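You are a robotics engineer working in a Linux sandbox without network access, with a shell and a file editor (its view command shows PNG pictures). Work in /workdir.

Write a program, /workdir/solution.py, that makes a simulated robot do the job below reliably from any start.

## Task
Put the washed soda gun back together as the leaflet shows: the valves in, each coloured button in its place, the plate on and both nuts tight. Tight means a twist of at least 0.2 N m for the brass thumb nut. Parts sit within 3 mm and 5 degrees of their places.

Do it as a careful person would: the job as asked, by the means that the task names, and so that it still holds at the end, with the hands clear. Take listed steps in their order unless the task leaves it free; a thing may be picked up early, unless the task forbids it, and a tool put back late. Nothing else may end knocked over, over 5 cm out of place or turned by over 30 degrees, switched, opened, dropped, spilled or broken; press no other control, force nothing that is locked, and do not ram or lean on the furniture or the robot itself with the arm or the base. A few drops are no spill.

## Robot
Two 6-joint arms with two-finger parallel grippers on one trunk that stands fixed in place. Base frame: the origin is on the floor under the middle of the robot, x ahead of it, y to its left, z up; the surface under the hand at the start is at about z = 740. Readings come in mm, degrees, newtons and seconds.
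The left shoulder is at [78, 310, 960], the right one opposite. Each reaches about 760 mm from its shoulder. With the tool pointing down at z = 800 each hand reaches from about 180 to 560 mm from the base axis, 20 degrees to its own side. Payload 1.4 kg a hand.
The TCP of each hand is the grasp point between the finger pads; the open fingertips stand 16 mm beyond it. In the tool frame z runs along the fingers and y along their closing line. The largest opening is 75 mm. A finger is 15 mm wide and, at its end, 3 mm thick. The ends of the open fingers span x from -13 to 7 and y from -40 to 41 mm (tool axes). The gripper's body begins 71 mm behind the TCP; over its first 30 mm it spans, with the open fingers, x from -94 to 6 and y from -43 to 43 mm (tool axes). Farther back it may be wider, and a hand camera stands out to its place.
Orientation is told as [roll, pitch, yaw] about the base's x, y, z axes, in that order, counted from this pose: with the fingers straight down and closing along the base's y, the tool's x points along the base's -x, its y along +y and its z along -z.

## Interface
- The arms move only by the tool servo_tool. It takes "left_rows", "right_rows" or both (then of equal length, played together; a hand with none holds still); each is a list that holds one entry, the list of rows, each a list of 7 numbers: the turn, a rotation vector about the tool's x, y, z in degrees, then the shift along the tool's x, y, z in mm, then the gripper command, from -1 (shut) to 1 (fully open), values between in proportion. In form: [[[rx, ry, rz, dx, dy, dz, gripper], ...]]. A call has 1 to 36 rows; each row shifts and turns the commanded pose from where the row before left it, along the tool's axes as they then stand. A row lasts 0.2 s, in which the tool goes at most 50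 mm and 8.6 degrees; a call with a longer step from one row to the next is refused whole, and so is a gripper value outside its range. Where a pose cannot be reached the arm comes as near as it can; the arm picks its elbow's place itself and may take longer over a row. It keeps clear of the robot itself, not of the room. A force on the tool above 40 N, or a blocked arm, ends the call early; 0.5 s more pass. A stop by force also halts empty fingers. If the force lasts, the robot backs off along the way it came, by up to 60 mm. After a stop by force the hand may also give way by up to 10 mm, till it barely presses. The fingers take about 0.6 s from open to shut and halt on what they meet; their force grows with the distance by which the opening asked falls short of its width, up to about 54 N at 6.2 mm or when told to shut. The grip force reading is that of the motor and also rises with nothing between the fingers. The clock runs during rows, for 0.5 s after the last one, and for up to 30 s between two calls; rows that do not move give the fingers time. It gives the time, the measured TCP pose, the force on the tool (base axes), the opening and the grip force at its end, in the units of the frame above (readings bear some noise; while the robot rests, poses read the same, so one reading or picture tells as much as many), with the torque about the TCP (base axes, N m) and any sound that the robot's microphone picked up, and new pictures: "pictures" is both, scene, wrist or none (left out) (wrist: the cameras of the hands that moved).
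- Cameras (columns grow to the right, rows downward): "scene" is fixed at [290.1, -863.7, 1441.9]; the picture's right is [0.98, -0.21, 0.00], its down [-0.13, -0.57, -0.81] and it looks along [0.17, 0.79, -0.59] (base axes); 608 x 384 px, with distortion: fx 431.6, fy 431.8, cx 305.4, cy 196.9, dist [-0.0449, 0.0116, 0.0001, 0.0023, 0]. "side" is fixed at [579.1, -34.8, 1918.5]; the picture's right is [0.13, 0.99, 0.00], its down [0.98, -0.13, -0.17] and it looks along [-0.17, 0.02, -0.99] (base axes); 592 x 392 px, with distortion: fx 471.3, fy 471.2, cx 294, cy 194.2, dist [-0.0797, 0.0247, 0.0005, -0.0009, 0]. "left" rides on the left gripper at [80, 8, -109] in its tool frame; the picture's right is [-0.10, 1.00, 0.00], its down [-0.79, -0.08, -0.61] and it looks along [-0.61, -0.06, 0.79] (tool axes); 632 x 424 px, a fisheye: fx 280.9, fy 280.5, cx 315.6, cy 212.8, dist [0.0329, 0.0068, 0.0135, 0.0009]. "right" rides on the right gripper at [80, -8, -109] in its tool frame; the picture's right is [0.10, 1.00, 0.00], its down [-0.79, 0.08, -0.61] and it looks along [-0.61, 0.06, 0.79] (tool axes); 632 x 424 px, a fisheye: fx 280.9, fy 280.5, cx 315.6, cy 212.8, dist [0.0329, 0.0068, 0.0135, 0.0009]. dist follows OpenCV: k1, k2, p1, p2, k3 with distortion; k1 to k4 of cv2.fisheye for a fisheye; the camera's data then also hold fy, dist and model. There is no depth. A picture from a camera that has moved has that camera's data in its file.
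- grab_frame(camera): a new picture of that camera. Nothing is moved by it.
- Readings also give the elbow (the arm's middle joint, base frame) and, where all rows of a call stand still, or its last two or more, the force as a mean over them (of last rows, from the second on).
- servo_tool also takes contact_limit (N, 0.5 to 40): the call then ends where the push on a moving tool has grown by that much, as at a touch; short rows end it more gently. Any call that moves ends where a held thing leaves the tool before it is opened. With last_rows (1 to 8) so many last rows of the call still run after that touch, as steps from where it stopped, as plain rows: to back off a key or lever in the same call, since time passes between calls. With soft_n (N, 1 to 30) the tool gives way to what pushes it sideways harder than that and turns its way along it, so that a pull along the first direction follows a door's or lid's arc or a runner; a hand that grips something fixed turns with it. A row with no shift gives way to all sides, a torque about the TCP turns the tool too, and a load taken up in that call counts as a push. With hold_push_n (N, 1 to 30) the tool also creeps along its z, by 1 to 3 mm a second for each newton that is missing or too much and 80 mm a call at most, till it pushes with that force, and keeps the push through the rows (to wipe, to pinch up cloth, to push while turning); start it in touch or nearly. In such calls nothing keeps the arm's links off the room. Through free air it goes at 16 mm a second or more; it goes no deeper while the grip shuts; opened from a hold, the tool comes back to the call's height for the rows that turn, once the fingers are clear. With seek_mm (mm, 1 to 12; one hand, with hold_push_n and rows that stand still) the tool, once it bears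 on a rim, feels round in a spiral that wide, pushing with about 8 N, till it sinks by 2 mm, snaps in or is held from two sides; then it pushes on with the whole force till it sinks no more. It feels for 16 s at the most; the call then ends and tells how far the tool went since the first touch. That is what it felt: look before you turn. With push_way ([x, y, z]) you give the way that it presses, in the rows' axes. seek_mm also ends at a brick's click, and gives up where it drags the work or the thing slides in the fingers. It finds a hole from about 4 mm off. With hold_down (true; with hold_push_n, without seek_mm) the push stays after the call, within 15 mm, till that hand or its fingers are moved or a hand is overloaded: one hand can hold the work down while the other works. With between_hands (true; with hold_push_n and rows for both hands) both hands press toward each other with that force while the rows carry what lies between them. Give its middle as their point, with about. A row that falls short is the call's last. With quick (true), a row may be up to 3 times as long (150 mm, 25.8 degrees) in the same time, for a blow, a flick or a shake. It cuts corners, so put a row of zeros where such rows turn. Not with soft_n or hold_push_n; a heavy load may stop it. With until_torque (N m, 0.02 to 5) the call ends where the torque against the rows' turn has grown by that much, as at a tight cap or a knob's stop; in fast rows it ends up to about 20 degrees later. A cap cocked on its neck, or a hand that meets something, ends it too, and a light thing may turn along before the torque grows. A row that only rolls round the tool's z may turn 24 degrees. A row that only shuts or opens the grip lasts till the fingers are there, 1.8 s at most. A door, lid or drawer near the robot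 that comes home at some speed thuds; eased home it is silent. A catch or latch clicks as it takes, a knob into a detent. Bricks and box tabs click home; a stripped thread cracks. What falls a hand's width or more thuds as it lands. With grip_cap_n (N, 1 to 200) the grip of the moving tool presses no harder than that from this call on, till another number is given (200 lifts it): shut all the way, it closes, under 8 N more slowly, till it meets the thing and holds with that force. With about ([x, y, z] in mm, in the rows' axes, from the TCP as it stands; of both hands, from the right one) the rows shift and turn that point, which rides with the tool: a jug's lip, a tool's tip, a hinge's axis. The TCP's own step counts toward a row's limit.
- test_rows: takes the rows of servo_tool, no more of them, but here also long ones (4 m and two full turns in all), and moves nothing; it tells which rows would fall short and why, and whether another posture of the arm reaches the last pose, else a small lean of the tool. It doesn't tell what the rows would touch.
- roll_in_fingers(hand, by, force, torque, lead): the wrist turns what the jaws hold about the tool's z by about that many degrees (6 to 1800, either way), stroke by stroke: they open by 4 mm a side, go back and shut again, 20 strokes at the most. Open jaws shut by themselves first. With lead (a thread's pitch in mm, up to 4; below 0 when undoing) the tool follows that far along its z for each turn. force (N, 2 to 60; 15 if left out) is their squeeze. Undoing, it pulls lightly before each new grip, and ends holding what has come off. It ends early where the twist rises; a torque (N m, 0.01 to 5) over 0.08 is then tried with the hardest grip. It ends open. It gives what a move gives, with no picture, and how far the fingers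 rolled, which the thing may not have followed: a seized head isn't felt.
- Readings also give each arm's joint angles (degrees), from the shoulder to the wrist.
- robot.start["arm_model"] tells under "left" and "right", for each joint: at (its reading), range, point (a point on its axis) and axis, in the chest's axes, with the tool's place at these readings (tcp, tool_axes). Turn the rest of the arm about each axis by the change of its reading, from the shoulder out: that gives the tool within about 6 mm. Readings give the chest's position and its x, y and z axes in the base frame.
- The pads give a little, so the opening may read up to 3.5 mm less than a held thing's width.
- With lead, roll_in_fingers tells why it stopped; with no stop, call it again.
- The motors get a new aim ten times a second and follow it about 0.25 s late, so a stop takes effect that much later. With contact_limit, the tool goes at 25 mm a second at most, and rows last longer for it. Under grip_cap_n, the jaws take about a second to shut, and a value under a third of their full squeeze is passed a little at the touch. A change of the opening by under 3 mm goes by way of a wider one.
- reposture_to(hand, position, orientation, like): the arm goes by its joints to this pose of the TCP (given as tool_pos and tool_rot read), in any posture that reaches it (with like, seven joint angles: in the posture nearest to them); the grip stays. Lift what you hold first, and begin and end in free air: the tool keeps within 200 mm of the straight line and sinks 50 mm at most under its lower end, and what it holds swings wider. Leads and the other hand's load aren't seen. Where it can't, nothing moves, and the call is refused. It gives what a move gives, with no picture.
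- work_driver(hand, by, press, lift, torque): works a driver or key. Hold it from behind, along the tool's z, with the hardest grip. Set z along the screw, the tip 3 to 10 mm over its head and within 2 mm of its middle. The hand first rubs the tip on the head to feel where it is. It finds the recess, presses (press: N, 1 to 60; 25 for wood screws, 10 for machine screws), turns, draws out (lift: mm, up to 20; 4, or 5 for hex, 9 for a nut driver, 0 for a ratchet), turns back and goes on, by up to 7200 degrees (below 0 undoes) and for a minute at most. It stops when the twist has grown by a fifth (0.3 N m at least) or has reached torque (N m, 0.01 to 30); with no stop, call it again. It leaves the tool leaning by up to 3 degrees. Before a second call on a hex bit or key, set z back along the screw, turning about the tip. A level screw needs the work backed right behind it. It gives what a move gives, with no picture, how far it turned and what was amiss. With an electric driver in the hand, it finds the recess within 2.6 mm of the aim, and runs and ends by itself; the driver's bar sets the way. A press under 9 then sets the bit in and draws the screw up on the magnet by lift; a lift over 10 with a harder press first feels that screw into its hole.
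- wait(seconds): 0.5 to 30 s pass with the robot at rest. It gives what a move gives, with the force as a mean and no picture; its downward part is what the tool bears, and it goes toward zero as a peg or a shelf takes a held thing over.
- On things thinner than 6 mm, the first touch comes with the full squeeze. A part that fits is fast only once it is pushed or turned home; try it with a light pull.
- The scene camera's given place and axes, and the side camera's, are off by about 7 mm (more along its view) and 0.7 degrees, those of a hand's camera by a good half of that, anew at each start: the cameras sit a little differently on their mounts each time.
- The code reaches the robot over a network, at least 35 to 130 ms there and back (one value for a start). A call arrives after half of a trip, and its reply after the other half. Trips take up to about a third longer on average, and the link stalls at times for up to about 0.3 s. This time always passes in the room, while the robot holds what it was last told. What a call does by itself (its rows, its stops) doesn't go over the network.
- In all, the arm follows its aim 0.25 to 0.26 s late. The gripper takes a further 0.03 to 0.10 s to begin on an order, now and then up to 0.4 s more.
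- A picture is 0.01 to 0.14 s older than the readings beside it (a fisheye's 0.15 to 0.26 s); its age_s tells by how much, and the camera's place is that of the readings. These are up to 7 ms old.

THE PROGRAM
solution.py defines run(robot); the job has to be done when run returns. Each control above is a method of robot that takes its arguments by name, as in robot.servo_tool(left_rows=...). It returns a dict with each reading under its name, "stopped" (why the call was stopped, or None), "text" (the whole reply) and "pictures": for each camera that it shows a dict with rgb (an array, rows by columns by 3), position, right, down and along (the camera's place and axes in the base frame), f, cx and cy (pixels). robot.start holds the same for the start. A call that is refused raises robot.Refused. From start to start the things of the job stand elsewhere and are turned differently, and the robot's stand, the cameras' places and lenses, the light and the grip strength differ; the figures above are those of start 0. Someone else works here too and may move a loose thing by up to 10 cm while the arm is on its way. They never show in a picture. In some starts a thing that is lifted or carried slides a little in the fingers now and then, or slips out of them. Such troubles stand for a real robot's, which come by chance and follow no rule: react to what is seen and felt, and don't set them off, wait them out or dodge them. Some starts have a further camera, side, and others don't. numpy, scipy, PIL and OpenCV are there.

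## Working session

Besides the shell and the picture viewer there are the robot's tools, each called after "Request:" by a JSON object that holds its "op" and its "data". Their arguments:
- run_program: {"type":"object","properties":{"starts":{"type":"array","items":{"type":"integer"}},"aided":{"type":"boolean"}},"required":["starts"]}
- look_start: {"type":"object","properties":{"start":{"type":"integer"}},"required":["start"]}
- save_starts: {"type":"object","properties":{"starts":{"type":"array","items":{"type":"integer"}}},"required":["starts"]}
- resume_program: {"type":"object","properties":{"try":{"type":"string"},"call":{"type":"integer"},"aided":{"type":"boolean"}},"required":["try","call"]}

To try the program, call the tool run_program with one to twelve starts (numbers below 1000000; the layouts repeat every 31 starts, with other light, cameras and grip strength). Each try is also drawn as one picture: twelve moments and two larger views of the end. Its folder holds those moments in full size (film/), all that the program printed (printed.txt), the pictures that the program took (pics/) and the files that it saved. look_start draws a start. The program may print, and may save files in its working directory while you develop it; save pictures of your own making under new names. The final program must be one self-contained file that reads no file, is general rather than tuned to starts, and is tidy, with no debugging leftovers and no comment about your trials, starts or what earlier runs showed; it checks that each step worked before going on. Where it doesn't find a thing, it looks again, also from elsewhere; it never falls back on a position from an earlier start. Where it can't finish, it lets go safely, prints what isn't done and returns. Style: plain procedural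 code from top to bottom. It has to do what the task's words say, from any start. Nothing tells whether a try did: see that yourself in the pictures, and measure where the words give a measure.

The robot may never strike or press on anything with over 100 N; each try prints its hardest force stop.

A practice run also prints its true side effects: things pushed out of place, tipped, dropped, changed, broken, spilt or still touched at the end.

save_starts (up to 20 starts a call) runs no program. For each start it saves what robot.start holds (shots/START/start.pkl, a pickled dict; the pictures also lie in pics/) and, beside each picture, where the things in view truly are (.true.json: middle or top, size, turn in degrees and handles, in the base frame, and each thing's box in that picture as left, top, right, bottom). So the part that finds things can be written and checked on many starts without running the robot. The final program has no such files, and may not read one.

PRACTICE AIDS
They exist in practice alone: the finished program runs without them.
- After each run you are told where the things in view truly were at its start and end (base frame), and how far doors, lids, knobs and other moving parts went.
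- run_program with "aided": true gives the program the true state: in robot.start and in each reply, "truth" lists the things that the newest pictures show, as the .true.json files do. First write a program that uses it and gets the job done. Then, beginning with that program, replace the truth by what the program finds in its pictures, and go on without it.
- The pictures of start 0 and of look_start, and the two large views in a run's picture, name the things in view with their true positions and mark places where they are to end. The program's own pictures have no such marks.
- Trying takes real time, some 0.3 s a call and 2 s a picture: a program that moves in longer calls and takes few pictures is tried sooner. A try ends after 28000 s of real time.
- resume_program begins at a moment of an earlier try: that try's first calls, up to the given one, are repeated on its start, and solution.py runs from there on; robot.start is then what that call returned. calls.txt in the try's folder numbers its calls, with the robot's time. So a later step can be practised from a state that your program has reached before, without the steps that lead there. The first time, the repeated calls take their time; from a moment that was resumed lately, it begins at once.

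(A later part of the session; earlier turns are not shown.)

```bash
cd /workdir; f() { W=170 ./lg 031_start$1 0 3000 | grep -v "lower miss" | cut -d' ' -f1,3- | grep -A$3 "STEP $2" | grep -v "^v[0-9]* gun \|held scores\|^v[0-9]* sight\|take miss" | sed 's/axis.* at / at /' | cut -c1-150; echo; }; f 5 "nut 2" 38; f 13 "blue" 48; f 8 "valve 4" 48
```

```text
v189 STEP nut 2
v189 FIT nut_2 [432.56 -386.35 750.84] right 344.47 10.0
v192 held [0.8 0.22 15.93]  at [432.58 -387.88 785.66] ('brass ', [418.0, -389.0, 786.0], 'tilt', 0, 'yaw', 76.0)
v193 held [0.79 0.28 15.91]  at [450.78 -118.32 899.71] ('brass ', [440.0, -122.0, 899.0], 'tilt', 1, 'yaw', 118.0)
v194 held [0.76 0.26 15.91]  at [451.37 -117.22 878.52] ('brass ', [440.0, -120.0, 878.0], 'tilt', 1, 'yaw', 119.0)
v194 off seat [-1.59 0.78] over entry 4.43 tilt 0.24 yaw 150.1
v194 put 0 arm miss [0.09 1.06 -5.44]
v195 held [0.75 0.24 15.96]  at [452.66 -118.39 871.77] ('brass ', [441.0, -121.0, 871.0], 'tilt', 1, 'yaw', 119.0)
v195 off seat [-0.74 -0.46] over entry -2.62 tilt 0.55 yaw 150.37
v196 held [0.73 0.23 16.]  at [452.32 -117.75 871.37] ('brass ', [441.0, -121.0, 871.0], 'tilt', 2, 'yaw', 119.0)
v196 off seat [-1.02 -0.4] over entry -2.81 tilt 0.67 yaw 150.33
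v196 home 3 aside 0.43 high 3.49 along -3.84
v197 held [0.71 0.22 16.05]  at [452.39 -118.11 871.29] ('brass ', [441.0, -121.0, 871.0], 'tilt', 2, 'yaw', 119.0)
v197 off seat [-1.21 -0.3] over entry -2.82 tilt 0.67 yaw 150.29
v197 home 7 aside 0.36 high 3.63 along -3.7
v197 put 0 arm miss [-1.62 -0.2 0.53]
v198 held [2.33 0.09 13.66]  at [453.49 -116.95 865.63] ('brass ', [443.0, -119.0, 863.0], 'tilt', 0, 'yaw', 120.0)
v198 off seat [-1.05 0.69] over entry -8.5 tilt 0.78 yaw 150.38
v199 held [2.3 0.09 13.86]  at [453.44 -116.56 865.34] ('brass ', [443.0, -119.0, 863.0], 'tilt', 0, 'yaw', 120.0)
v199 off seat [-1.51 0.99] over entry -8.86 tilt 1.18 yaw 150.18
v199 home 3 aside -0.84 high 0.72 along 1.88
v200 seated 0.6 ('brass ', [443.0, -119.0, 863.0], 'tilt', 0, 'yaw', 120.0) ('soda g', [460.0, -93.0, 805.0], 'tilt', 0, 'yaw', -123.0)
v200 STEP tightening nut 2
v200 strokes right 5 [110. -60.]
v201 stroke 170.0 turned 170.0 twist 0.05

v146 STEP blue button
v146 FIT blue_button [395.33 -287.13 758.48] right 6.14 15.0
v149 held [1.29 0.29 14.59]  at [399.54 -287.03 794.45] ('blue g', [389.0, -281.0, 794.0], 'tilt', 0, 'yaw', 160.
v150 held [1.35 0.29 14.65]  at [495.01 -51.24 888.47] ('blue g', [485.0, -47.0, 889.0], 'tilt', 0, 'yaw', 179.0)
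v151 held [1.22 0.36 14.59]  at [492.43 -47.64 867.45] ('blue g', [481.0, -41.0, 868.0], 'tilt', 1, 'yaw', 179.0)
v151 off seat [-7.19 0.29] over entry 11.65 tilt 0.4 yaw 150.3
v151 put 0 arm miss [-0.67 -0.41 0.24]
v152 held [1.1 0.38 14.56]  at [491.33 -47.72 848.9] ('blue g', [480.0, -42.0, 850.0], 'tilt', 1, 'yaw', 179.0)
v152 off seat [-1.54 -0.26] over entry -8.08 tilt 0.29 yaw 150.52
v153 held [1.01 0.41 14.57]  at [491.59 -47.86 848.51] ('blue g', [480.0, -42.0, 849.0], 'tilt', 1, 'yaw', 179.0)
v153 off seat [-2.08 0.48] over entry -7.54 tilt 0.56 yaw 150.48
v153 home 3 aside -0.32 high 2.04 along 0.73
v154 held [1.02 0.47 14.62]  at [492.64 -47.64 850.26] ('blue g', [481.0, -42.0, 851.0], 'tilt', 2, 'yaw', 179.0)
v154 off seat [-3.42 0.24] over entry -5.57 tilt 0.46 yaw 150.41
v154 home 7 aside -0.04 high 4.08 along -0.01
v154 put 0 arm miss [-2.16 0.67 -10.96]
v155 held [4.38 0.02 9.39]  at [492.61 -48.21 860.22] ('blue g', [485.0, -39.0, 857.0], 'tilt', 1, 'yaw', 179.0)
v155 off seat [-5.33 -0.12] over entry 3.88 tilt 1.12 yaw 150.27
v155 put 0 arm miss [-0.11 0.84 -1.73]
v156 held [1.9 0.36 13.25]  at [491.6 -49.9 850.91] ('blue g', [481.0, -43.0, 851.0], 'tilt', 2, 'yaw', 178.0)
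v156 off seat [-1.7 -0.81] over entry -4.9 tilt 0.39 yaw 150.25
v157 held [1.83 0.33 13.33]  at [490.66 -49.62 848.56] ('blue g', [480.0, -43.0, 848.0], 'tilt', 2, 'yaw', 178.0)
v157 off seat [-0.51 -0.86] over entry -7.39 tilt 0.18 yaw 150.26
v157 home 3 aside 0.86 high 0.93 along -0.63
v158 seated 0.66 ('blue g', [480.0, -43.0, 847.0], 'tilt', 0, 'yaw', 179.0) ('soda g', [438.0, -81.0, 805.0], 'tilt', 0, 'yaw', -123.0)
v158 STEP brown button
v158 FIT brown_button [610.32 -431.88 748.54] right 345.17 20.0

v75 STEP valve 4
v75 FIT valve_4 [485.09 341.86 753.46] left 6.18 20.0
v79 held [5.66 0.06 22.94]  at [487.61 343.21 788.95] ('gun va', [493.0, 342.0, 788.0], 'tilt', 0, 'yaw', -167.0)
v80 held [5.7 0.02 23.03]  at [450.61 -51.6 882.25] ('gun va', [455.0, -50.0, 881.0], 'tilt', 2, 'yaw', 139.0)
v81 held [5.75 -0.05 23.06]  at [449.97 -50.67 857.13] ('gun va', [456.0, -48.0, 857.0], 'tilt', 4, 'yaw', 139.0)
v81 off seat [-4.26 1.31] over entry 4.09 tilt 0.39 yaw 70.22
v81 put 0 arm miss [-3.64 0.94 -4.15]
v82 held [5.8 -0.1 23.06]  at [452.76 -55.98 851.63] ('gun va', [459.0, -54.0, 852.0], 'tilt', 3, 'yaw', 139.0)
v82 off seat [-9.15 -0.6] over entry -1.7 tilt 1.14 yaw 69.99
v82 put 0 arm miss [1.85 -0.03 -6.9]
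v83 held [6.79 -0.01 21.38]  at [448.66 -51.06 852.78] ('gun va', [456.0, -49.0, 851.0], 'tilt', 3, 'yaw', 139.0)
v83 off seat [-2.84 0.38] over entry -0.54 tilt 0.54 yaw 70.43
v83 put 0 arm miss [-5.65 -0.35 -7.74]
v84 held [7.08 -0.03 20.82]  at [455.26 -57.16 853.57] ('gun va', [462.0, -56.0, 852.0], 'tilt', 2, 'yaw', 139.0)
v84 off seat [-11.53 0.63] over entry 0.14 tilt 1.7 yaw 70.45
v84 put 0 arm miss [-2.51 -0.51 -7.11]
v85 held [7. -0.03 21.]  at [453.42 -54.51 853.46] ('gun va', [460.0, -53.0, 852.0], 'tilt', 3, 'yaw', 139.0)
v85 off seat [-8.61 0.79] over entry -0.03 tilt 1.56 yaw 70.43
v85 put 0.8 arm miss [0.82 -1.06 -2.31]
v86 held [6.96 0.01 21.01]  at [451.16 -52.72 850.51] ('gun va', [458.0, -51.0, 849.0], 'tilt', 4, 'yaw', 139.0)
v86 off seat [-5.19 0.58] over entry -1.99 tilt 0.7 yaw 70.35
v86 put -0.8 arm miss [0.26 0.41 1.88]
v87 held [8.05 0.15 19.1]  at [448.99 -51.67 841.07] ('gun va', [457.0, -52.0, 838.0], 'tilt', 4, 'yaw', 139.0)
v87 off seat [0.31 -0.03] over entry -12.41 tilt 0.15 yaw 70.63
v88 held [8.23 0.06 19.2]  at [449.34 -51.23 838.23] ('gun va', [457.0, -51.0, 835.0], 'tilt', 4, 'yaw', 139.0)
v88 off seat [1.42 0.22] over entry -15.31 tilt 0.1 yaw 70.55
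v88 home 3 aside -0.05 high -0.45 along -2.14
v89 seated 0.53 ('gun va', [457.0, -51.0, 834.0], 'tilt', 0, 'yaw', 140.0) ('soda g', [445.0, -107.0, 805.0], 'tilt', 0, 'yaw', -116.0)
v89 STEP valve 5
v89 FIT valve_5 [498.34 -257.38 763.4] right 363.93 10.0
```

```bash
cd /workdir; g() { W=200 ./lg 031_start$1 $(($2-$3)) $2 | cut -d' ' -f1,3- | grep -v "^v[0-9]* spot\|look round" | cut -c1-185| tail -$4; echo; }; g 2 157 30 12; g 26 171 30 12; g 26 825 30 14; g 24 1158 20 5; g 3 180 25 12; g 5 469 25 10
```

```text
v25 sight nut [465.89 162.9 760.95] moved [-0.61 -0.9 0.05] tilt 0.04 0.57 reverse 0.21 ('brass ', [455.0, 164.0, 761.0], 'tilt', 0, 'yaw', 67.0)
v25 take miss [0.84 -2.35 -1.62]
v26 held scores 0.47 0.46 0.48 0.0
v26 held [7.52 0.37 16.75] axis [-0.64 -0.01 -0.77] moved [0.25 0.37 0.04] 0 at [463.49 160.54 790.05] ('brass ', [453.0, 161.0, 790.0], 'tilt', 1, 'yaw', 67.0)
v26 set down 2.25 [360. -140. 760.82] 0.32
v27 lower miss [3.54 4.11 4.68] had [0.47 -0.51 -0.97]
v27 lower miss [1.8 1.17 2.97] had [1.71 0.89 0.43]
v27 lower miss [1. 1.97 1.91] had [2.34 1.3 1.47]
v28 sight nut [356.12 -140.9 760.76] moved [-2.02 -0.53 -0.03] tilt 0.02 0.71 reverse 0.27 ('brass ', [348.0, -138.0, 761.0], 'tilt', 0, 'yaw', 40.0)
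v28 RELAY button [460.84 84.14 758.53] 0.0 right 35.88 30.0
v29 sight button [455.96 73.59 758.52] moved [-4.88 -10.55 -0.01] tilt 0.0 -0.27 reverse -0.26 ('orange', [383.0, 151.0, 758.0], 'tilt', 0, 'yaw', 96.0)
v29 PRINT looking the table over: a button is not where it was

v26 FOUND valve [628.55 222.89 745.47] tilt 83.75 -12.14 0.47 [-0.05 -0.03 0.34]
v26 gun cost 24.88 barred 2 options 52
v26 drag 7.18 1 [-86.6 -50. 0.] to [439.14 36.54 838.] -120.51 blockers 1
v26 RELAY button [351.74 -83.1 758.42] 0.01 left -49.85 15.0
v27 sight button [366.09 -90.18 758.44] moved [14.35 -7.08 0.02] tilt 0.01 -0.27 reverse -0.25 ('yellow', [386.0, -146.0, 759.0], 'tilt', 0, 'yaw', -19.0)
v27 PRINT looking the table over: a button is not where it was

v147 sight button [384.27 -150.83 758.18] moved [-1.83 -1.35 -0.19] tilt 0.01 0.68 reverse 0.36 ('yellow', [386.0, -153.0, 758.0], 'tilt', 0, 'yaw', -27.0)
v147 take miss [-0.52 -0.46 -3.63]
v147 lower miss [0.32 0.06 3.97] had [0.62 0.9 -3.67]
v147 lower miss [-0.33 0.62 -1.76] had [0.73 0.92 -2.28]
v147 lower miss [-0.73 -0.55 -2.45] had [0.62 1.14 -2.9]
v147 lower miss [1.02 0.05 3.77] had [0.36 0.95 -3.76]
v148 sight button [382.87 -151.32 758.08] moved [-1.4 -0.49 -0.11] tilt 0.02 0.62 reverse 0.33 ('yellow', [384.0, -153.0, 758.0], 'tilt', 0, 'yaw', -32.0)
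v148 take miss [-0.48 -0.73 3.27]
v148 lower miss [0.02 -0.22 3.13] had [0.72 0.96 -2.44]
v148 lower miss [0.03 0.25 2.28] had [0.72 0.89 -1.34]
v148 lower miss [0.25 0.83 0.66] had [0.73 0.98 -0.54]
v149 sight button [382.81 -151.24 757.91] moved [-0.05 0.08 -0.17] tilt 0.02 0.53 reverse 0.33 ('yellow', [384.0, -153.0, 758.0], 'tilt', 0, 'yaw', -32.0)
v149 take miss [0.79 1.01 0.26]
v149 PRINT yellow button: the fingers did not shut on the thing as they should

v177 tight ('brass ', [395.0, 19.0, 857.0], 'tilt', 0, 'yaw', 23.0)
v177 STEP nut 2
v177 FIT nut_2 [477.54 -199.49 761.05] right 377.21 25.0
v178 sight nut [492.48 -208.45 761.04] moved [14.93 -8.96 -0.01] tilt 0.01 -0.27 reverse -0.27 ('brass ', [552.0, -245.0, 762.0], 'tilt', 57, 'yaw', -149.0)
v178 PRINT nut 2: a nut is not where it was

v30 held scores 0.71 0.76 5.4 20.0
v30 held [8.39 0. 23.04] axis [-0.48 -0. -0.88] moved [0.17 0. 0.14] 0 at [523.06 138.67 798.72] ('gun va', [516.0, 137.0, 798.0], 'tilt', 1, 'yaw', -122.0)
v30 set down 2.2 [420. 340. 763.49] 1.31
v31 lower miss [1.01 -0.29 1.61] had [0.56 0.25 -0.19]
v32 sight valve [417.04 339.56 763.33] moved [-1.4 -0.27 -0.07] tilt 0.01 0.78 reverse 0.22 ('gun va', [411.0, 337.0, 763.0], 'tilt', 0, 'yaw', -118.0)
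v32 RELAY button [415.81 -53.75 758.38] 0.0 left -44.39 20.0
v33 sight button [415.12 -54.4 758.38] moved [-0.7 -0.66 0.] tilt 0.0 0.52 reverse 0.19 ('brown ', [411.0, -54.0, 758.0], 'tilt', 0, 'yaw', 137.0)
v33 lower miss [-0.16 -0.14 -1.32] had [0.92 0.15 0.37]
v34 sight button [416.81 -53.85 758.3] moved [1.7 0.55 -0.08] tilt 0.01 0.63 reverse 0.23 ('brown ', [411.0, -54.0, 758.0], 'tilt', 0, 'yaw', 137.0)
v34 take miss [1.24 -0.09 -1.41]
v35 PRINT looking the table over: the button has left the fingers

v94 home 3 aside 0.49 high 1.18 along 1.78
v95 gun [485.62 -65.75 838.78] moved [-0.87 -0.06 0.47] tilt 0.46 0.58
v95 seated 0.52 ('gun va', [448.0, -86.0, 834.0], 'tilt', 0, 'yaw', 19.0) ('soda g', [460.0, -93.0, 805.0], 'tilt', 0, 'yaw', -123.0)
v95 STEP blue button
v95 FIT blue_button [414.67 -316.02 758.58] right -6.47 20.0
v96 sight button [415.33 -316.96 758.58] moved [0.66 -0.94 -0.] tilt 0.0 0.64 reverse 0.3 ('blue g', [402.0, -319.0, 758.0], 'tilt', 0, 'yaw', 154.0)
v96 lower miss [0.77 0.41 1.21] had [0.8 0.32 0.43]
v97 sight button [415.52 -317.93 758.46] moved [0.2 -0.97 -0.12] tilt 0.01 0.71 reverse 0.29 ('blue g', [402.0, -319.0, 758.0], 'tilt', 0, 'yaw', 154.0)
v97 take miss [0.98 -1.26 0.89]
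v98 PRINT blue button: the button has left the fingers
```

```bash
cd /workdir; g() { W=200 ./lg 031_start$1 $(($2-$3)) $(($2+1)) XXX| cut -d' ' -f1,3- | grep -v "^v[0-9]* spot\|look round" | cut -c1-185| tail -$4; echo; }; g 3 180 8 10; g 5 469 8 10; g 26 825 9 12; g 3 920 6 8; g 3 1011 10 12;  g 9 122 6 7; g 9 744 6 7; g 9 904 10 12; g 8 812 6 7
```

```text
v33 . 49 l 9 [413.6 -52.6 775.5] off [3.4 -0.5 7.9] F [-1.1, 1.0, 0.2] Mz -0.01 w 29.3 
v33 lower miss [-0.16 -0.14 -1.32] had [0.92 0.15 0.37]
v33 . 50 l 2 [413.9 -52.1 775.5] off [0.3 0.5 0.] F [-1.4, 2.6, 0.5] Mz -0.01 w 29.3 
v34 sight button [416.81 -53.85 758.3] moved [1.7 0.55 -0.08] tilt 0.01 0.63 reverse 0.23 ('brown ', [411.0, -54.0, 758.0], 'tilt', 0, 'yaw', 137.0)
v34 take miss [1.24 -0.09 -1.41]
v34 . 51 l 1 [414.2 -51. 775.7] off [-0.2 0.8 0.2] F [0.3, 0.1, -0.6] Mz 0.05 w 29.3 
v34 . 52 l 2 [413.9 -51.4 775.7] off [-0.5 0.3 0.2] F [-1.2, 1.1, -0.8] Mz 0.02 w 15.8 
v34 . 53 l 6 [413.3 -51.1 810.2] off [-3.4 3. -11.] F [-0.8, -0.2, -1.2] Mz 0.01 w 0.0 
v35 PRINT looking the table over: the button has left the fingers
v35 . 54 l 2 [413.5 -51.6 811.3] off [-3.1 2.4 -9.8] F [0.6, -0.3, -0.5] Mz -0.01 w 12.1 

v96 sight button [415.33 -316.96 758.58] moved [0.66 -0.94 -0.] tilt 0.0 0.64 reverse 0.3 ('blue g', [402.0, -319.0, 758.0], 'tilt', 0, 'yaw', 154.0)
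v96 . 200 r 9 [412.2 -317.1 773.1] off [2.4 1.2 3.2] F [-0.7, 0.6, 1.2] Mz -0.04 w 29.6 
v96 lower miss [0.77 0.41 1.21] had [0.8 0.32 0.43]
v96 . 201 r 2 [412.2 -316.4 773.3] off [-0. 0.7 0.2] F [0.4, 1.4, -0.4] Mz 0.0 w 29.6 
v97 sight button [415.52 -317.93 758.46] moved [0.2 -0.97 -0.12] tilt 0.01 0.71 reverse 0.29 ('blue g', [402.0, -319.0, 758.0], 'tilt', 0, 'yaw', 154.0)
v97 take miss [0.98 -1.26 0.89]
v97 . 202 r 1 [412.2 -318. 773.6] off [0.1 0.4 0.5] F [-0.9, 0.1, 0.0] Mz -0.04 w 29.6 
v97 . 203 r 2 [412.3 -317.8 773.6] off [0.2 0.6 0.5] F [0.6, 0.7, 0.9] Mz 0.01 w 15.9 
v97 . 204 r 6 [412.9 -316.9 811.4] off [-4.2 1.1 -4.9] F [-0.7, -0.4, -0.3] Mz 0.02 w 0.2 
v98 PRINT blue button: the button has left the fingers

v148 . 347 r 9 [382.3 -152.4 770.6] off [1.6 2.7 4.2] F [-0.7, 0.2, 1.6] Mz -0.02 w 28.4 
v148 lower miss [0.02 -0.22 3.13] had [0.72 0.96 -2.44]
v148 . 348 r 9 [382.3 -152.8 771.4] off [1.6 2.3 3.9] F [-1.1, -0.5, 0.3] Mz 0.0 w 28.4 
v148 lower miss [0.03 0.25 2.28] had [0.72 0.89 -1.34]
v148 . 349 r 9 [382.1 -153.4 773.1] off [1.3 1.7 4.7] F [-0.6, -0.7, 1.1] Mz -0.02 w 28.4 
v148 lower miss [0.25 0.83 0.66] had [0.73 0.98 -0.54]
v148 . 350 r 2 [381.5 -153.5 773.3] off [-0.6 -0.1 0.2] F [-0.1, -0.2, -0.2] Mz -0.02 w 28.4 
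v149 sight button [382.81 -151.24 757.91] moved [-0.05 0.08 -0.17] tilt 0.02 0.53 reverse 0.33 ('yellow', [384.0, -153.0, 758.0], 'tilt', 0, 'yaw', -32.0)
v149 take miss [0.79 1.01 0.26]
v149 . 351 r 2 [381.5 -153.5 773.2] off [-0.6 -0.1 0.1] F [-1.2, -0.5, 0.5] Mz 0.01 w 25.6 
v149 PRINT yellow button: the fingers did not shut on the thing as they should
v149 . 352 r 2 [381.6 -153.5 773.2] off [-0.5 -0.1 0.1] F [-1.4, -0.5, -0.4] Mz 0.0 w 37.7 

v . 406 r 21 [408.4 -245.9 819.4] off [2. -0.2 3.7] F [0.6, -0.8, 0.2] Mz -0.01 w 0.0 
v180 . 407 r 9 [405.1 -246.5 806.2] off [0.2 0.2 37.8] F [3.4, 0.2, -2.3] Mz 0.0 w 0.0 stopped in row 2 (right hand): the held thing left the tool; the commanded pose is now the measure
v180 . 408 r 0 [405. -246.1 806.3] off [0.8 1.5 0.1] F [0.4, 0.3, -1.0] Mz 0.01 w 0.0 take command
v180 PRINT red button: stopped in row 2 (right hand): the held thing left the tool; the commanded pose is now the measured one
v180 . 409 r 2 [405. -246. 806.3] off [-0.1 0.5 0.1] F [0.7, 0.4, -0.3] Mz -0.01 w 11.9 

v192 sight button [438.33 346.02 759.63] moved [-1.93 -13.56 0.02] tilt 95.03 0.39 reverse 0.35 ('red gu', [434.0, 343.0, 758.0], 'tilt', 180, 'yaw', -151.0)
v192 RELAY button [438.33 346.02 759.63] 95.03 left 32.09 50.0
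v192 . 434 l 21 [432.4 339.9 812.5] off [3.7 -0. 2.5] F [-1.0, -0.1, 0.3] Mz 0.0 w 29.0 
v193 sight button [438.44 344.16 759.14] moved [0.1 -1.86 -0.49] tilt 95.35 0.57 reverse 0.21 ('red gu', [434.0, 343.0, 758.0], 'tilt', 180, 'yaw', -151.0)
v193 . 435 l 9 [429.4 338.4 768.6] off [3.3 1.6 2.9] F [0.2, 0.8, 2.1] Mz 0.01 w 29.0 
v193 lower miss [-0.79 -0.22 0.96] had [1.32 0.59 0.92]
v193 . 436 l 2 [429.7 339.1 768.7] off [0.3 0.7 0.1] F [-1.2, 0.8, -0.4] Mz 0.02 w 29.0 
v194 sight button [441.55 347.09 759.09] moved [3.11 2.93 -0.05] tilt 95.32 0.25 reverse 0.21 ('red gu', [434.0, 343.0, 758.0], 'tilt', 180, 'yaw', -151.0)
v194 take miss [-1.09 -0.92 0.86]
v194 . 437 l 2 [429.7 338.9 768.7] off [0.3 0.5 0.1] F [-0.7, 0.1, 0.1] Mz 0.0 w 20.0 
v194 PRINT red button: the fingers did not shut on the thing as they should
v194 . 438 l 2 [430. 338.8 768.8] off [0.6 0.4 0.2] F [-0.5, 0.2, 1.1] Mz 0.0 w 31.9 

v . 37 r 10 [437.9 -238.3 823.3] off [1.3 2. 3.8] F [0.2, 0.1, 0.4] Mz -0.03 w 15.7 
v26 . 38 r 9 [435.7 -239.5 782.4] off [1.8 3.3 5.4] F [0.2, 0.3, 1.6] Mz -0.03 w 15.7 
v26 lower miss [1.14 -0.75 -0.03] had [0.25 0.24 0.02]
v26 . 39 r 12 [435.9 -239.6 787.2] off [4.1 1.6 20.3] F [0.6, -0.1, 0.7] Mz 0.04 w 0.0 stopped in row 9 (right hand): the held thing left the tool; the commanded pose is now the measure
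v26 . 40 r 0 [435.9 -239.3 787.2] off [-2.9 2. -3.3] F [0.4, 0.1, 0.3] Mz 0.02 w 0.0 take command
v26 PRINT looking the table over: stopped in row 9 (right hand): the held thing left the tool; the commanded pose is now the measured one
v26 . 41 r 2 [436.2 -239.5 787.3] off [0.3 0.1 0.1] F [0.4, -0.8, -0.4] Mz 0.02 w 11.9 

v159 . 322 r 2 [355. -220.6 773.7] off [0.1 0.4 0.2] F [-0.4, 1.2, -0.5] Mz 0.02 w 15.8 
v159 . 323 r 6 [356.2 -220.6 810.9] off [-3.5 -1.3 -4.7] F [0.3, 0.2, -0.4] Mz -0.01 w 15.8 
v160 held scores 0.32 0.33 0.65 10.0
v160 held [0.43 0.23 15.92] axis [-0.32 0. -0.95] moved [-0.3 0.23 -0.19] 0 at [360.99 -218.84 795.78] ('green ', [359.0, -219.0, 796.0], 'tilt', 1, 'yaw', 75.0)
v160 . 324 r 14 [441.3 -80.8 923.3] off [22.9 -138.4 22.8] F [-1.1, 0.5, 0.1] Mz -0.01 w 0.0 stopped in row 8 (right hand): the held thing left the tool; the commanded pose is now the m
v160 . 325 r 0 [441.1 -80.3 923.2] off [-2.8 0.9 -4.6] F [-0.8, -0.3, -0.2] Mz 0.03 w 0.0 take command
v160 PRINT green button: stopped in row 8 (right hand): the held thing left the tool; the commanded pose is now the measured one

v . 358 r 18 [430.8 -165.7 819.5] off [2. -0.1 5.2] F [-0.1, 0.4, 0.8] Mz 0.01 w 29.1 
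v184 sight button [432.83 -165.29 758.4] moved [1.79 -0.66 -0.11] tilt 0.0 0.33 reverse 0.28 ('green ', [429.0, -168.0, 759.0], 'tilt', 98, 'yaw', 138.0)
v184 . 359 r 9 [429.7 -167. 774.3] off [1.7 2.7 5.6] F [0.3, 0.4, 0.9] Mz -0.01 w 29.1 
v184 lower miss [0.96 0.81 -0.14] had [0. 0. 0.]
v184 . 360 r 2 [429.7 -166.7 774.6] off [-0. 0.3 0.3] F [0.0, 0.3, -0.5] Mz 0.0 w 29.1 
v185 sight button [434.81 -168.39 758.35] moved [1.98 -3.1 -0.05] tilt 0.0 0.16 reverse 0.1 ('green ', [429.0, -168.0, 759.0], 'tilt', 98, 'yaw', 138.0)
v185 take miss [0.97 0.52 -0.45]
v185 . 361 r 2 [429.7 -166.7 774.6] off [0. 0.3 0.3] F [0.5, 0.6, -0.2] Mz -0.01 w 22.7 
v185 PRINT green button: the fingers did not shut on the thing as they should
v185 . 362 r 2 [429.6 -166.5 774.6] off [-0.1 0.5 0.3] F [0.2, 0.4, 0.4] Mz -0.03 w 34.9 

v . 361 r 2 [393.9 152.2 775.8] off [-0.1 1.1 -2.] F [1.0, 0.9, 0.1] Mz -0.04 w 57.0 
v . 362 r 6 [392.7 150.5 807.3] off [-3.1 -4.1 -15.2] F [-0.8, -1.6, -2.7] Mz 0.02 w 57.0 
v171 held [3.57 0.2 11.04] axis [-0.43 -0.01 -0.9] moved [0.97 0.2 -0.46] 0.7 at [392.56 151.88 795.78] ('button', [399.0, 153.0, 792.0], 'tilt', 1, 'yaw', -90.0)
v171 . 363 r 12 [426.3 34.1 948.] off [26.2 96.6 47.3] F [-2.3, -1.6, -1.6] Mz -0.03 w 0.0 stopped in row 8 (right hand): the held thing left the tool; the commanded pose is now the mea
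v171 . 364 r 0 [426.4 33.8 948.7] off [-0.4 -3.8 -6.] F [0.7, -0.1, -1.1] Mz -0.01 w 0.0 take command
v171 PRINT plate: stopped in row 8 (right hand): the held thing left the tool; the commanded pose is now the measured one
v171 . 365 r 2 [426.5 33.6 948.6] off [0.2 -0.5 0.6] F [0.8, 0.9, 0.3] Mz 0.01 w 11.8 
```

```bash
cd /workdir; wc -l src/*.py; cat build.sh; cat src/a_*.py
```

```text
   251 src/a_geometry.py
   304 src/b_vision.py
   218 src/c_parts.py
   214 src/d_motion.py
   283 src/e_plan.py
   688 src/f_steps.py
  1958 total
#!/bin/bash
# build.sh [final | extra dev files...]
cd /workdir
if [ "$1" = final ]; then cat src/[a-f]_*.py | grep -v '#DEV$' > solution.py
else cat src/[a-f]_*.py dev/hook.py "$@" > solution.py; fi
python -c "import ast;ast.parse(open('solution.py').read())" && wc -l solution.py
"""Puts the soda gun together: valves, coloured buttons, plate and two thumb nuts.

Lengths are in mm, angles in degrees, forces in N. A thing is a dict with its kind, its
place p and its axes R in the base frame; the z axis of a small part runs from foot to top.
"""
from types import SimpleNamespace

import cv2
import numpy as np
from scipy.fft import fft2, ifft2
from scipy.ndimage import grey_dilation
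from scipy.optimize import linear_sum_assignment
from scipy.spatial.transform import Rotation

X, Y, Z = np.eye(3)
TABLE, BOARD, GUN_TOP = 740.0, 750.0, 838.0

# The arms: first joint, link lengths, the TCP as seen from the wrist, stiffness in N m per degree.
SHOULDER = {'left': np.array([60.0, 300.0, 960.0]), 'right': np.array([60.0, -300.0, 960.0])}
HANDS = list(SHOULDER)
UPPER_ARM, FOREARM, WRIST, FOREARM_BEND = 264.0, 252.3, 73.9, 13.77
WRIST_TO_TCP = np.array([44.4, 0.0, 166.2])
FINGERS_DOWN = np.diag([-1.0, 1.0, -1.0])
STIFFNESS = np.array([1.4, 1.4, 1.4, 0.175, 0.175, 0.175])
# How far the gears of each joint give when upper arm, forearm and hand are level, and when the hand points sideways.
SAG = np.array([(0, 0.3, 0, 0, 0, 0), (0, 0.27, 0.06, 0, 0, 0), (0, 0.1, 0, 0.58, 0, 0), (0, 0, 0, 0, -0.85, 0)])
# How a shoulder usually stands off its place, as shift and turn, and how much that and the joints' offsets vary.
STANCE = np.array([0, 0, -0.5, 0, -0.95, 0])
ARM_DOUBT = [[0.4, 0.15, 0.25, 2.2, 1.5, 2.2], [9, 2.5, 1.5, 0.1, 0.22, 0.01]]

# A finger, in slices along the tool's z: z, x of its back edge, y of its inner and outer side. Its front is flat.
FINGER_FRONT = 6.6
FINGER = np.array([(-71, -94, 4, 24), (-50, -72, 3, 24), (-32, -51.5, 2.2, 16.3), (-20, -38.4, 1.6, 11.25),
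                   (-12, -31.8, 1.2, 7.9), (-7, -27.7, 0.95, 6.7), (5, -17.2, 0.4, 4.7), (16.5, -3.5, -0.2, 2.7)])

# The gun as the leaflet shows it, x toward the hose. Ports and colours are in the leaflet's order.
PORTS = np.array([(x, y, 0.0) for y in (14, -14) for x in (-28, 0, 28)])
COLOURS = ['blue', 'brown', 'yellow', 'green', 'red', 'orange']
STUDS = np.array([(-58.0, 0, 0), (58.0, 0, 0)])
GUN_SIDE = [(-98, 12), (-95, 17), (-71, 31), (72, 31), (101, 15.5), (127, 15)]
SEATS = ([dict(kind='valve', name='valve %d' % (k + 1), place=port) for k, port in enumerate(PORTS)]
         + [dict(kind='button', name=colour + ' button', place=port, colour=colour) for port, colour in zip(PORTS, COLOURS)]
         + [dict(kind='plate', name='plate', place=0 * X)]
         + [dict(kind='nut', name='nut %d' % (k + 1), place=stud) for k, stud in enumerate(STUDS)])
SEAT_ORDER = ['valve', 'button', 'plate', 'nut']
RACK_HOLES = np.array([(x, y, 18.0) for y in (35, 85) for x in (-275, -230, -185)])

# Things as upright prisms with round corners: x, y, bottom, top, half length, half width, corner radius.
SOLIDS = {kind: np.array(rows, float) for kind, rows in {
    'valve': [(0, 0, -13.5, 3.5, 4, 4, 4), (0, 0, 3.5, 13.5, 6, 6, 6)],
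    'button': [(0, 0, -8.5, -7, 10.5, 10.5, 10.5), (0, 0, -7, 8, 8.45, 8.45, 8.45)],
    'nut': [(0, 0, -11, -0.7, 6.1, 6.1, 6.1), (0, 0, -0.7, 11, 12.6, 12.6, 12.6)],
    'plate': [(0, 0, -2.5, 2.5, 69, 29, 9)],
    'board': [(0, 0, -10, 0, 330, 150, 14), (-230, 60, 0, 18, 62, 42, 6), (-150, -70, 0, 9, 36, 22, 8)],
    'gun': [(0, 0, -27, 0, 98, 31, 30), (110, 0, -27, 0, 46, 15, 4), (25, 0, -87, -82, 123, 45, 1),
            (-50, 0, -82, -12, 8, 37, 1), (110, 0, -82, -8, 8, 22, 1), (-80, 0, -65, -27, 14, 14, 14),
            (-58, 0, 0, 23, 3, 3, 3), (58, 0, 0, 23, 3, 3, 3), (-58, 0, 0, 4, 6, 6, 6), (58, 0, 0, 4, 6, 6, 6)],
    'leaflet': [(0, 0, -40, 0, 210, 149, 1)],
    'wall': [(0, 0, -100, 900, 200, 900, 1)],
    'robot': [(0, 0, -900, -25, 152, 440, 5), (60, 300, -100, 130, 85, 85, 85), (60, -300, -100, 130, 85, 85, 85)],
}.items()}
RADIUS = {'valve': 15, 'button': 14, 'nut': 17, 'plate': 75, 'board': 365, 'gun': 180, 'leaflet': 260, 'wall': 1300, 'robot': 520}

# Rims that show on the small parts: radius, height, weight.
RIMS = {
    'valve': [(3.0, -13.3, .3), (4.25, -9.3, .8), (4.25, -8.1, .5), (4.25, -2.15, .8), (4.25, -1.15, .5),
              (5.9, 3.5, .7), (5.8, 13.3, 1)],
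    'button': [(10.5, -8.4, 1), (10.5, -7, .7), (8.35, 7.8, 1), (6.7, -8.5, 1.3)],
    'nut': [(6.2, -11, 1), (12.5, -0.5, .8), (12.4, 10.9, 1), (3.1, 11, 2), (3.1, -11, 2)],
}

job = SimpleNamespace()


class Trouble(Exception):
    """A step did not go as it should."""


# ---------------------------------------------------------------- geometry

def length(v):
    return np.sqrt((np.asarray(v) ** 2).sum(-1))


def unit(v):
    return v / (length(v)[..., None] + 1e-12)


def turn(v):
    """Rotation matrices of rotation vectors."""
    v = np.array(v, float)
    return Rotation.from_rotvec(v.reshape(-1, 3), degrees=True).as_matrix().reshape(v.shape[:-1] + (3, 3))


def turn_of(R):
    return Rotation.from_matrix(R).as_rotvec(degrees=True)


def about(axis, angle):
    return turn(np.multiply.outer(angle, axis))


def swing(a, b):
    """The shortest rotation that takes direction a to direction b."""
    normal = np.cross(a, b)
    return about(unit(normal + 1e-9 * Y), np.degrees(np.arctan2(length(normal), (a * b).sum(-1))))


def rotated(R, v):
    return (R @ np.asarray(v)[..., None])[..., 0]


def combinations(*ranges):
    return [values.ravel() for values in np.meshgrid(*ranges, indexing='ij')]


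def bearing(v):
    return np.degrees(np.arctan2(v[..., 1], v[..., 0]))


def angle_between(a, b):
    return np.degrees(np.arccos(np.clip((unit(a) * unit(b)).sum(-1), -1, 1)))


def attitude(heading, lean, side=0.0):
    """Tool axes with the fingers leaning from straight down toward the heading."""
    return about(Z, heading) @ about(X, side) @ about(Y, -np.asarray(lean)) @ FINGERS_DOWN


def arm_pose(joints):
    """The tool's place and axes as seen from the shoulder."""
    base, shoulder, elbow, flex, side, roll = np.moveaxis(joints, -1, 0)
    R = about(Z, base) @ about(Y, shoulder + elbow + flex - 180) @ about(X, side) @ FINGERS_DOWN @ about(Z, roll)
    slopes = np.radians(np.stack([shoulder, shoulder + elbow - FOREARM_BEND, shoulder + elbow + flex], -1))
    out, up = 20 + np.sin(slopes) @ [UPPER_ARM, FOREARM, WRIST], np.cos(slopes) @ [UPPER_ARM, FOREARM, WRIST]
    wrist = np.stack([out * np.cos(np.radians(base)), out * np.sin(np.radians(base)), up], -1)
    return wrist + R @ WRIST_TO_TCP, R


def arm_joints(p, R):
    """Joint angles for tool poses seen from the shoulder, and how far (mm or degrees) they are from the arm's limits."""
    wrist = p - R @ WRIST_TO_TCP
    base = bearing(wrist)
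    local = about(Z, -base) @ R
    side = np.degrees(np.arcsin(np.clip(local[..., 1, 2], -1, 1)))
    pitch = np.arctan2(local[..., 0, 2], -local[..., 2, 2])
    roll = np.degrees(np.arctan2(local[..., 1, 0], local[..., 1, 1]))
    out = length(wrist[..., :2]) - 20 - WRIST * np.sin(pitch)
    up = wrist[..., 2] + WRIST * np.cos(pitch)
    span = np.hypot(out, up)
    bend = np.arccos(np.clip((span ** 2 - UPPER_ARM ** 2 - FOREARM ** 2) / (2 * UPPER_ARM * FOREARM), -1, 1))
    shoulder = np.degrees(np.arctan2(out, up) - np.arctan2(FOREARM * np.sin(bend), UPPER_ARM + FOREARM * np.cos(bend)))
    elbow = np.degrees(bend) + FOREARM_BEND
    flex = 180 - np.degrees(pitch) - shoulder - elbow
    room = np.min([UPPER_ARM + FOREARM - span, 118 - shoulder, shoulder + 88, 175 - elbow,
                   88 - abs(flex), 88 - abs(side), 118 - abs(roll)], axis=0)
    return np.stack([base, shoulder, elbow, flex, side, roll], -1), room


def shoulder_of(hand):
    stance = STANCE + job.errors[hand][1]
    return SHOULDER[hand] + stance[:3], turn(stance[3:])


def tool_pose(hand, joints):
    (place, axes), (p, R) = shoulder_of(hand), arm_pose(joints)
    return place + p @ axes.T, axes @ R


def joints_at(hand, p, R):
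    place, axes = shoulder_of(hand)
    return arm_joints((p - place) @ axes, axes.T @ R)


def read_joints(reply, hand):
    roll, pitch, yaw = reply[hand + '_tool_rot']
    R = about(Z, yaw) @ about(Y, pitch) @ about(X, roll) @ FINGERS_DOWN
    return arm_joints(reply[hand + '_tool_pos'] - SHOULDER[hand], R)[0]


def joint_errors(hand, joints):
    """By how much the joints truly stand beyond what the motors read."""
    slopes = np.concatenate([np.cumsum(joints[..., 1:4], -1) - [0, FOREARM_BEND, 0], joints[..., 4:5]], -1)
    return job.errors[hand][0] + np.sin(np.radians(slopes)) @ SAG


def new_thing(kind, p, R):
    return dict(kind=kind, p=np.array(p, float), R=R, riders=[])


def place_on(thing, local):
    return thing['p'] + np.asarray(local) @ thing['R'].T


def shift_thing(thing, shift, rotation):
    """Moves a thing, and all that is seated on it, and turns it about its own place."""
    centre = thing['p']
    for one in [thing] + thing['riders']:
        one['p'], one['R'] = centre + shift + rotation @ (one['p'] - centre), rotation @ one['R']


def outside(solids, local):
    """Signed distances of points, given from the middle of each prism, to these prisms."""
    flat = np.abs(local[..., :2]) - solids[:, 4:6] + solids[:, 6:]
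    across = length(np.maximum(flat, 0)) + np.minimum(flat.max(-1), 0) - solids[:, 6]
    along = np.abs(local[..., 2]) - (solids[:, 3] - solids[:, 2]) / 2
    return np.hypot(np.maximum(across, 0), np.maximum(along, 0)) + np.minimum(np.maximum(across, along), 0)


def from_solids(thing, points):
    solids = SOLIDS[thing['kind']]
    middles = np.c_[solids[:, :2], solids[:, 2:4].mean(1)]
    return solids, ((points - thing['p']) @ thing['R'])[..., None, :] - middles


def distance_to(thing, points):
    return outside(*from_solids(thing, points)).min(-1)


def hidden_by(thing, points, eye):
    """Tells for each point whether the thing stands between it and the eye."""
    solids, start = from_solids(thing, points)
    way = ((eye - points) @ thing['R'])[:, None] + 1e-9
    half = np.c_[solids[:, 4:6], (solids[:, 3] - solids[:, 2]) / 2] - 0.3
    middle, span = -start / way, half / np.abs(way)
    enter, leave = np.maximum((middle - span).max(-1), 0), np.minimum((middle + span).min(-1), 1)
    point, solid = crossed = np.nonzero(enter < leave)
    within = enter[crossed] + (leave - enter)[crossed] * np.array([[0.1], [0.5], [0.9]])
    hidden = np.zeros(len(points), bool)
    hidden[point[outside(solids[solid], start[crossed] + within[..., None] * way[point, 0]).min(0) < -0.3]] = True
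    if thing['kind'] == 'plate':
        faces = start + (middle[..., 2:] + np.multiply.outer([-1, 1], span[..., 2:])) * way
        hidden &= length((faces - PORTS)[..., :2]).max(0).min(1) > 8
    return hidden


def ground_at(points):
    """Height of the table, or of the highest known face, under these points."""
    ground = np.full(points.shape[:-1], TABLE)
    for thing in (job.board, job.plate, job.gun):
        solids, local = from_solids(thing, points)
        top = points[..., 2:] - local[..., 2] + (solids[:, 3] - solids[:, 2]) / 2
        under = (outside(solids, local * [1, 1, 0]) < 0) & (top < points[..., 2:])
        ground = np.maximum(ground, (top * under).max(-1))
    return ground


def resting_height(kind, axis):
    """How high the middle of a small part with this axis is over its lowest point."""
    solids = SOLIDS[kind]
    return (solids[:, 4:5] * length(axis[:2]) - solids[:, 2:4] * axis[2]).max()
```

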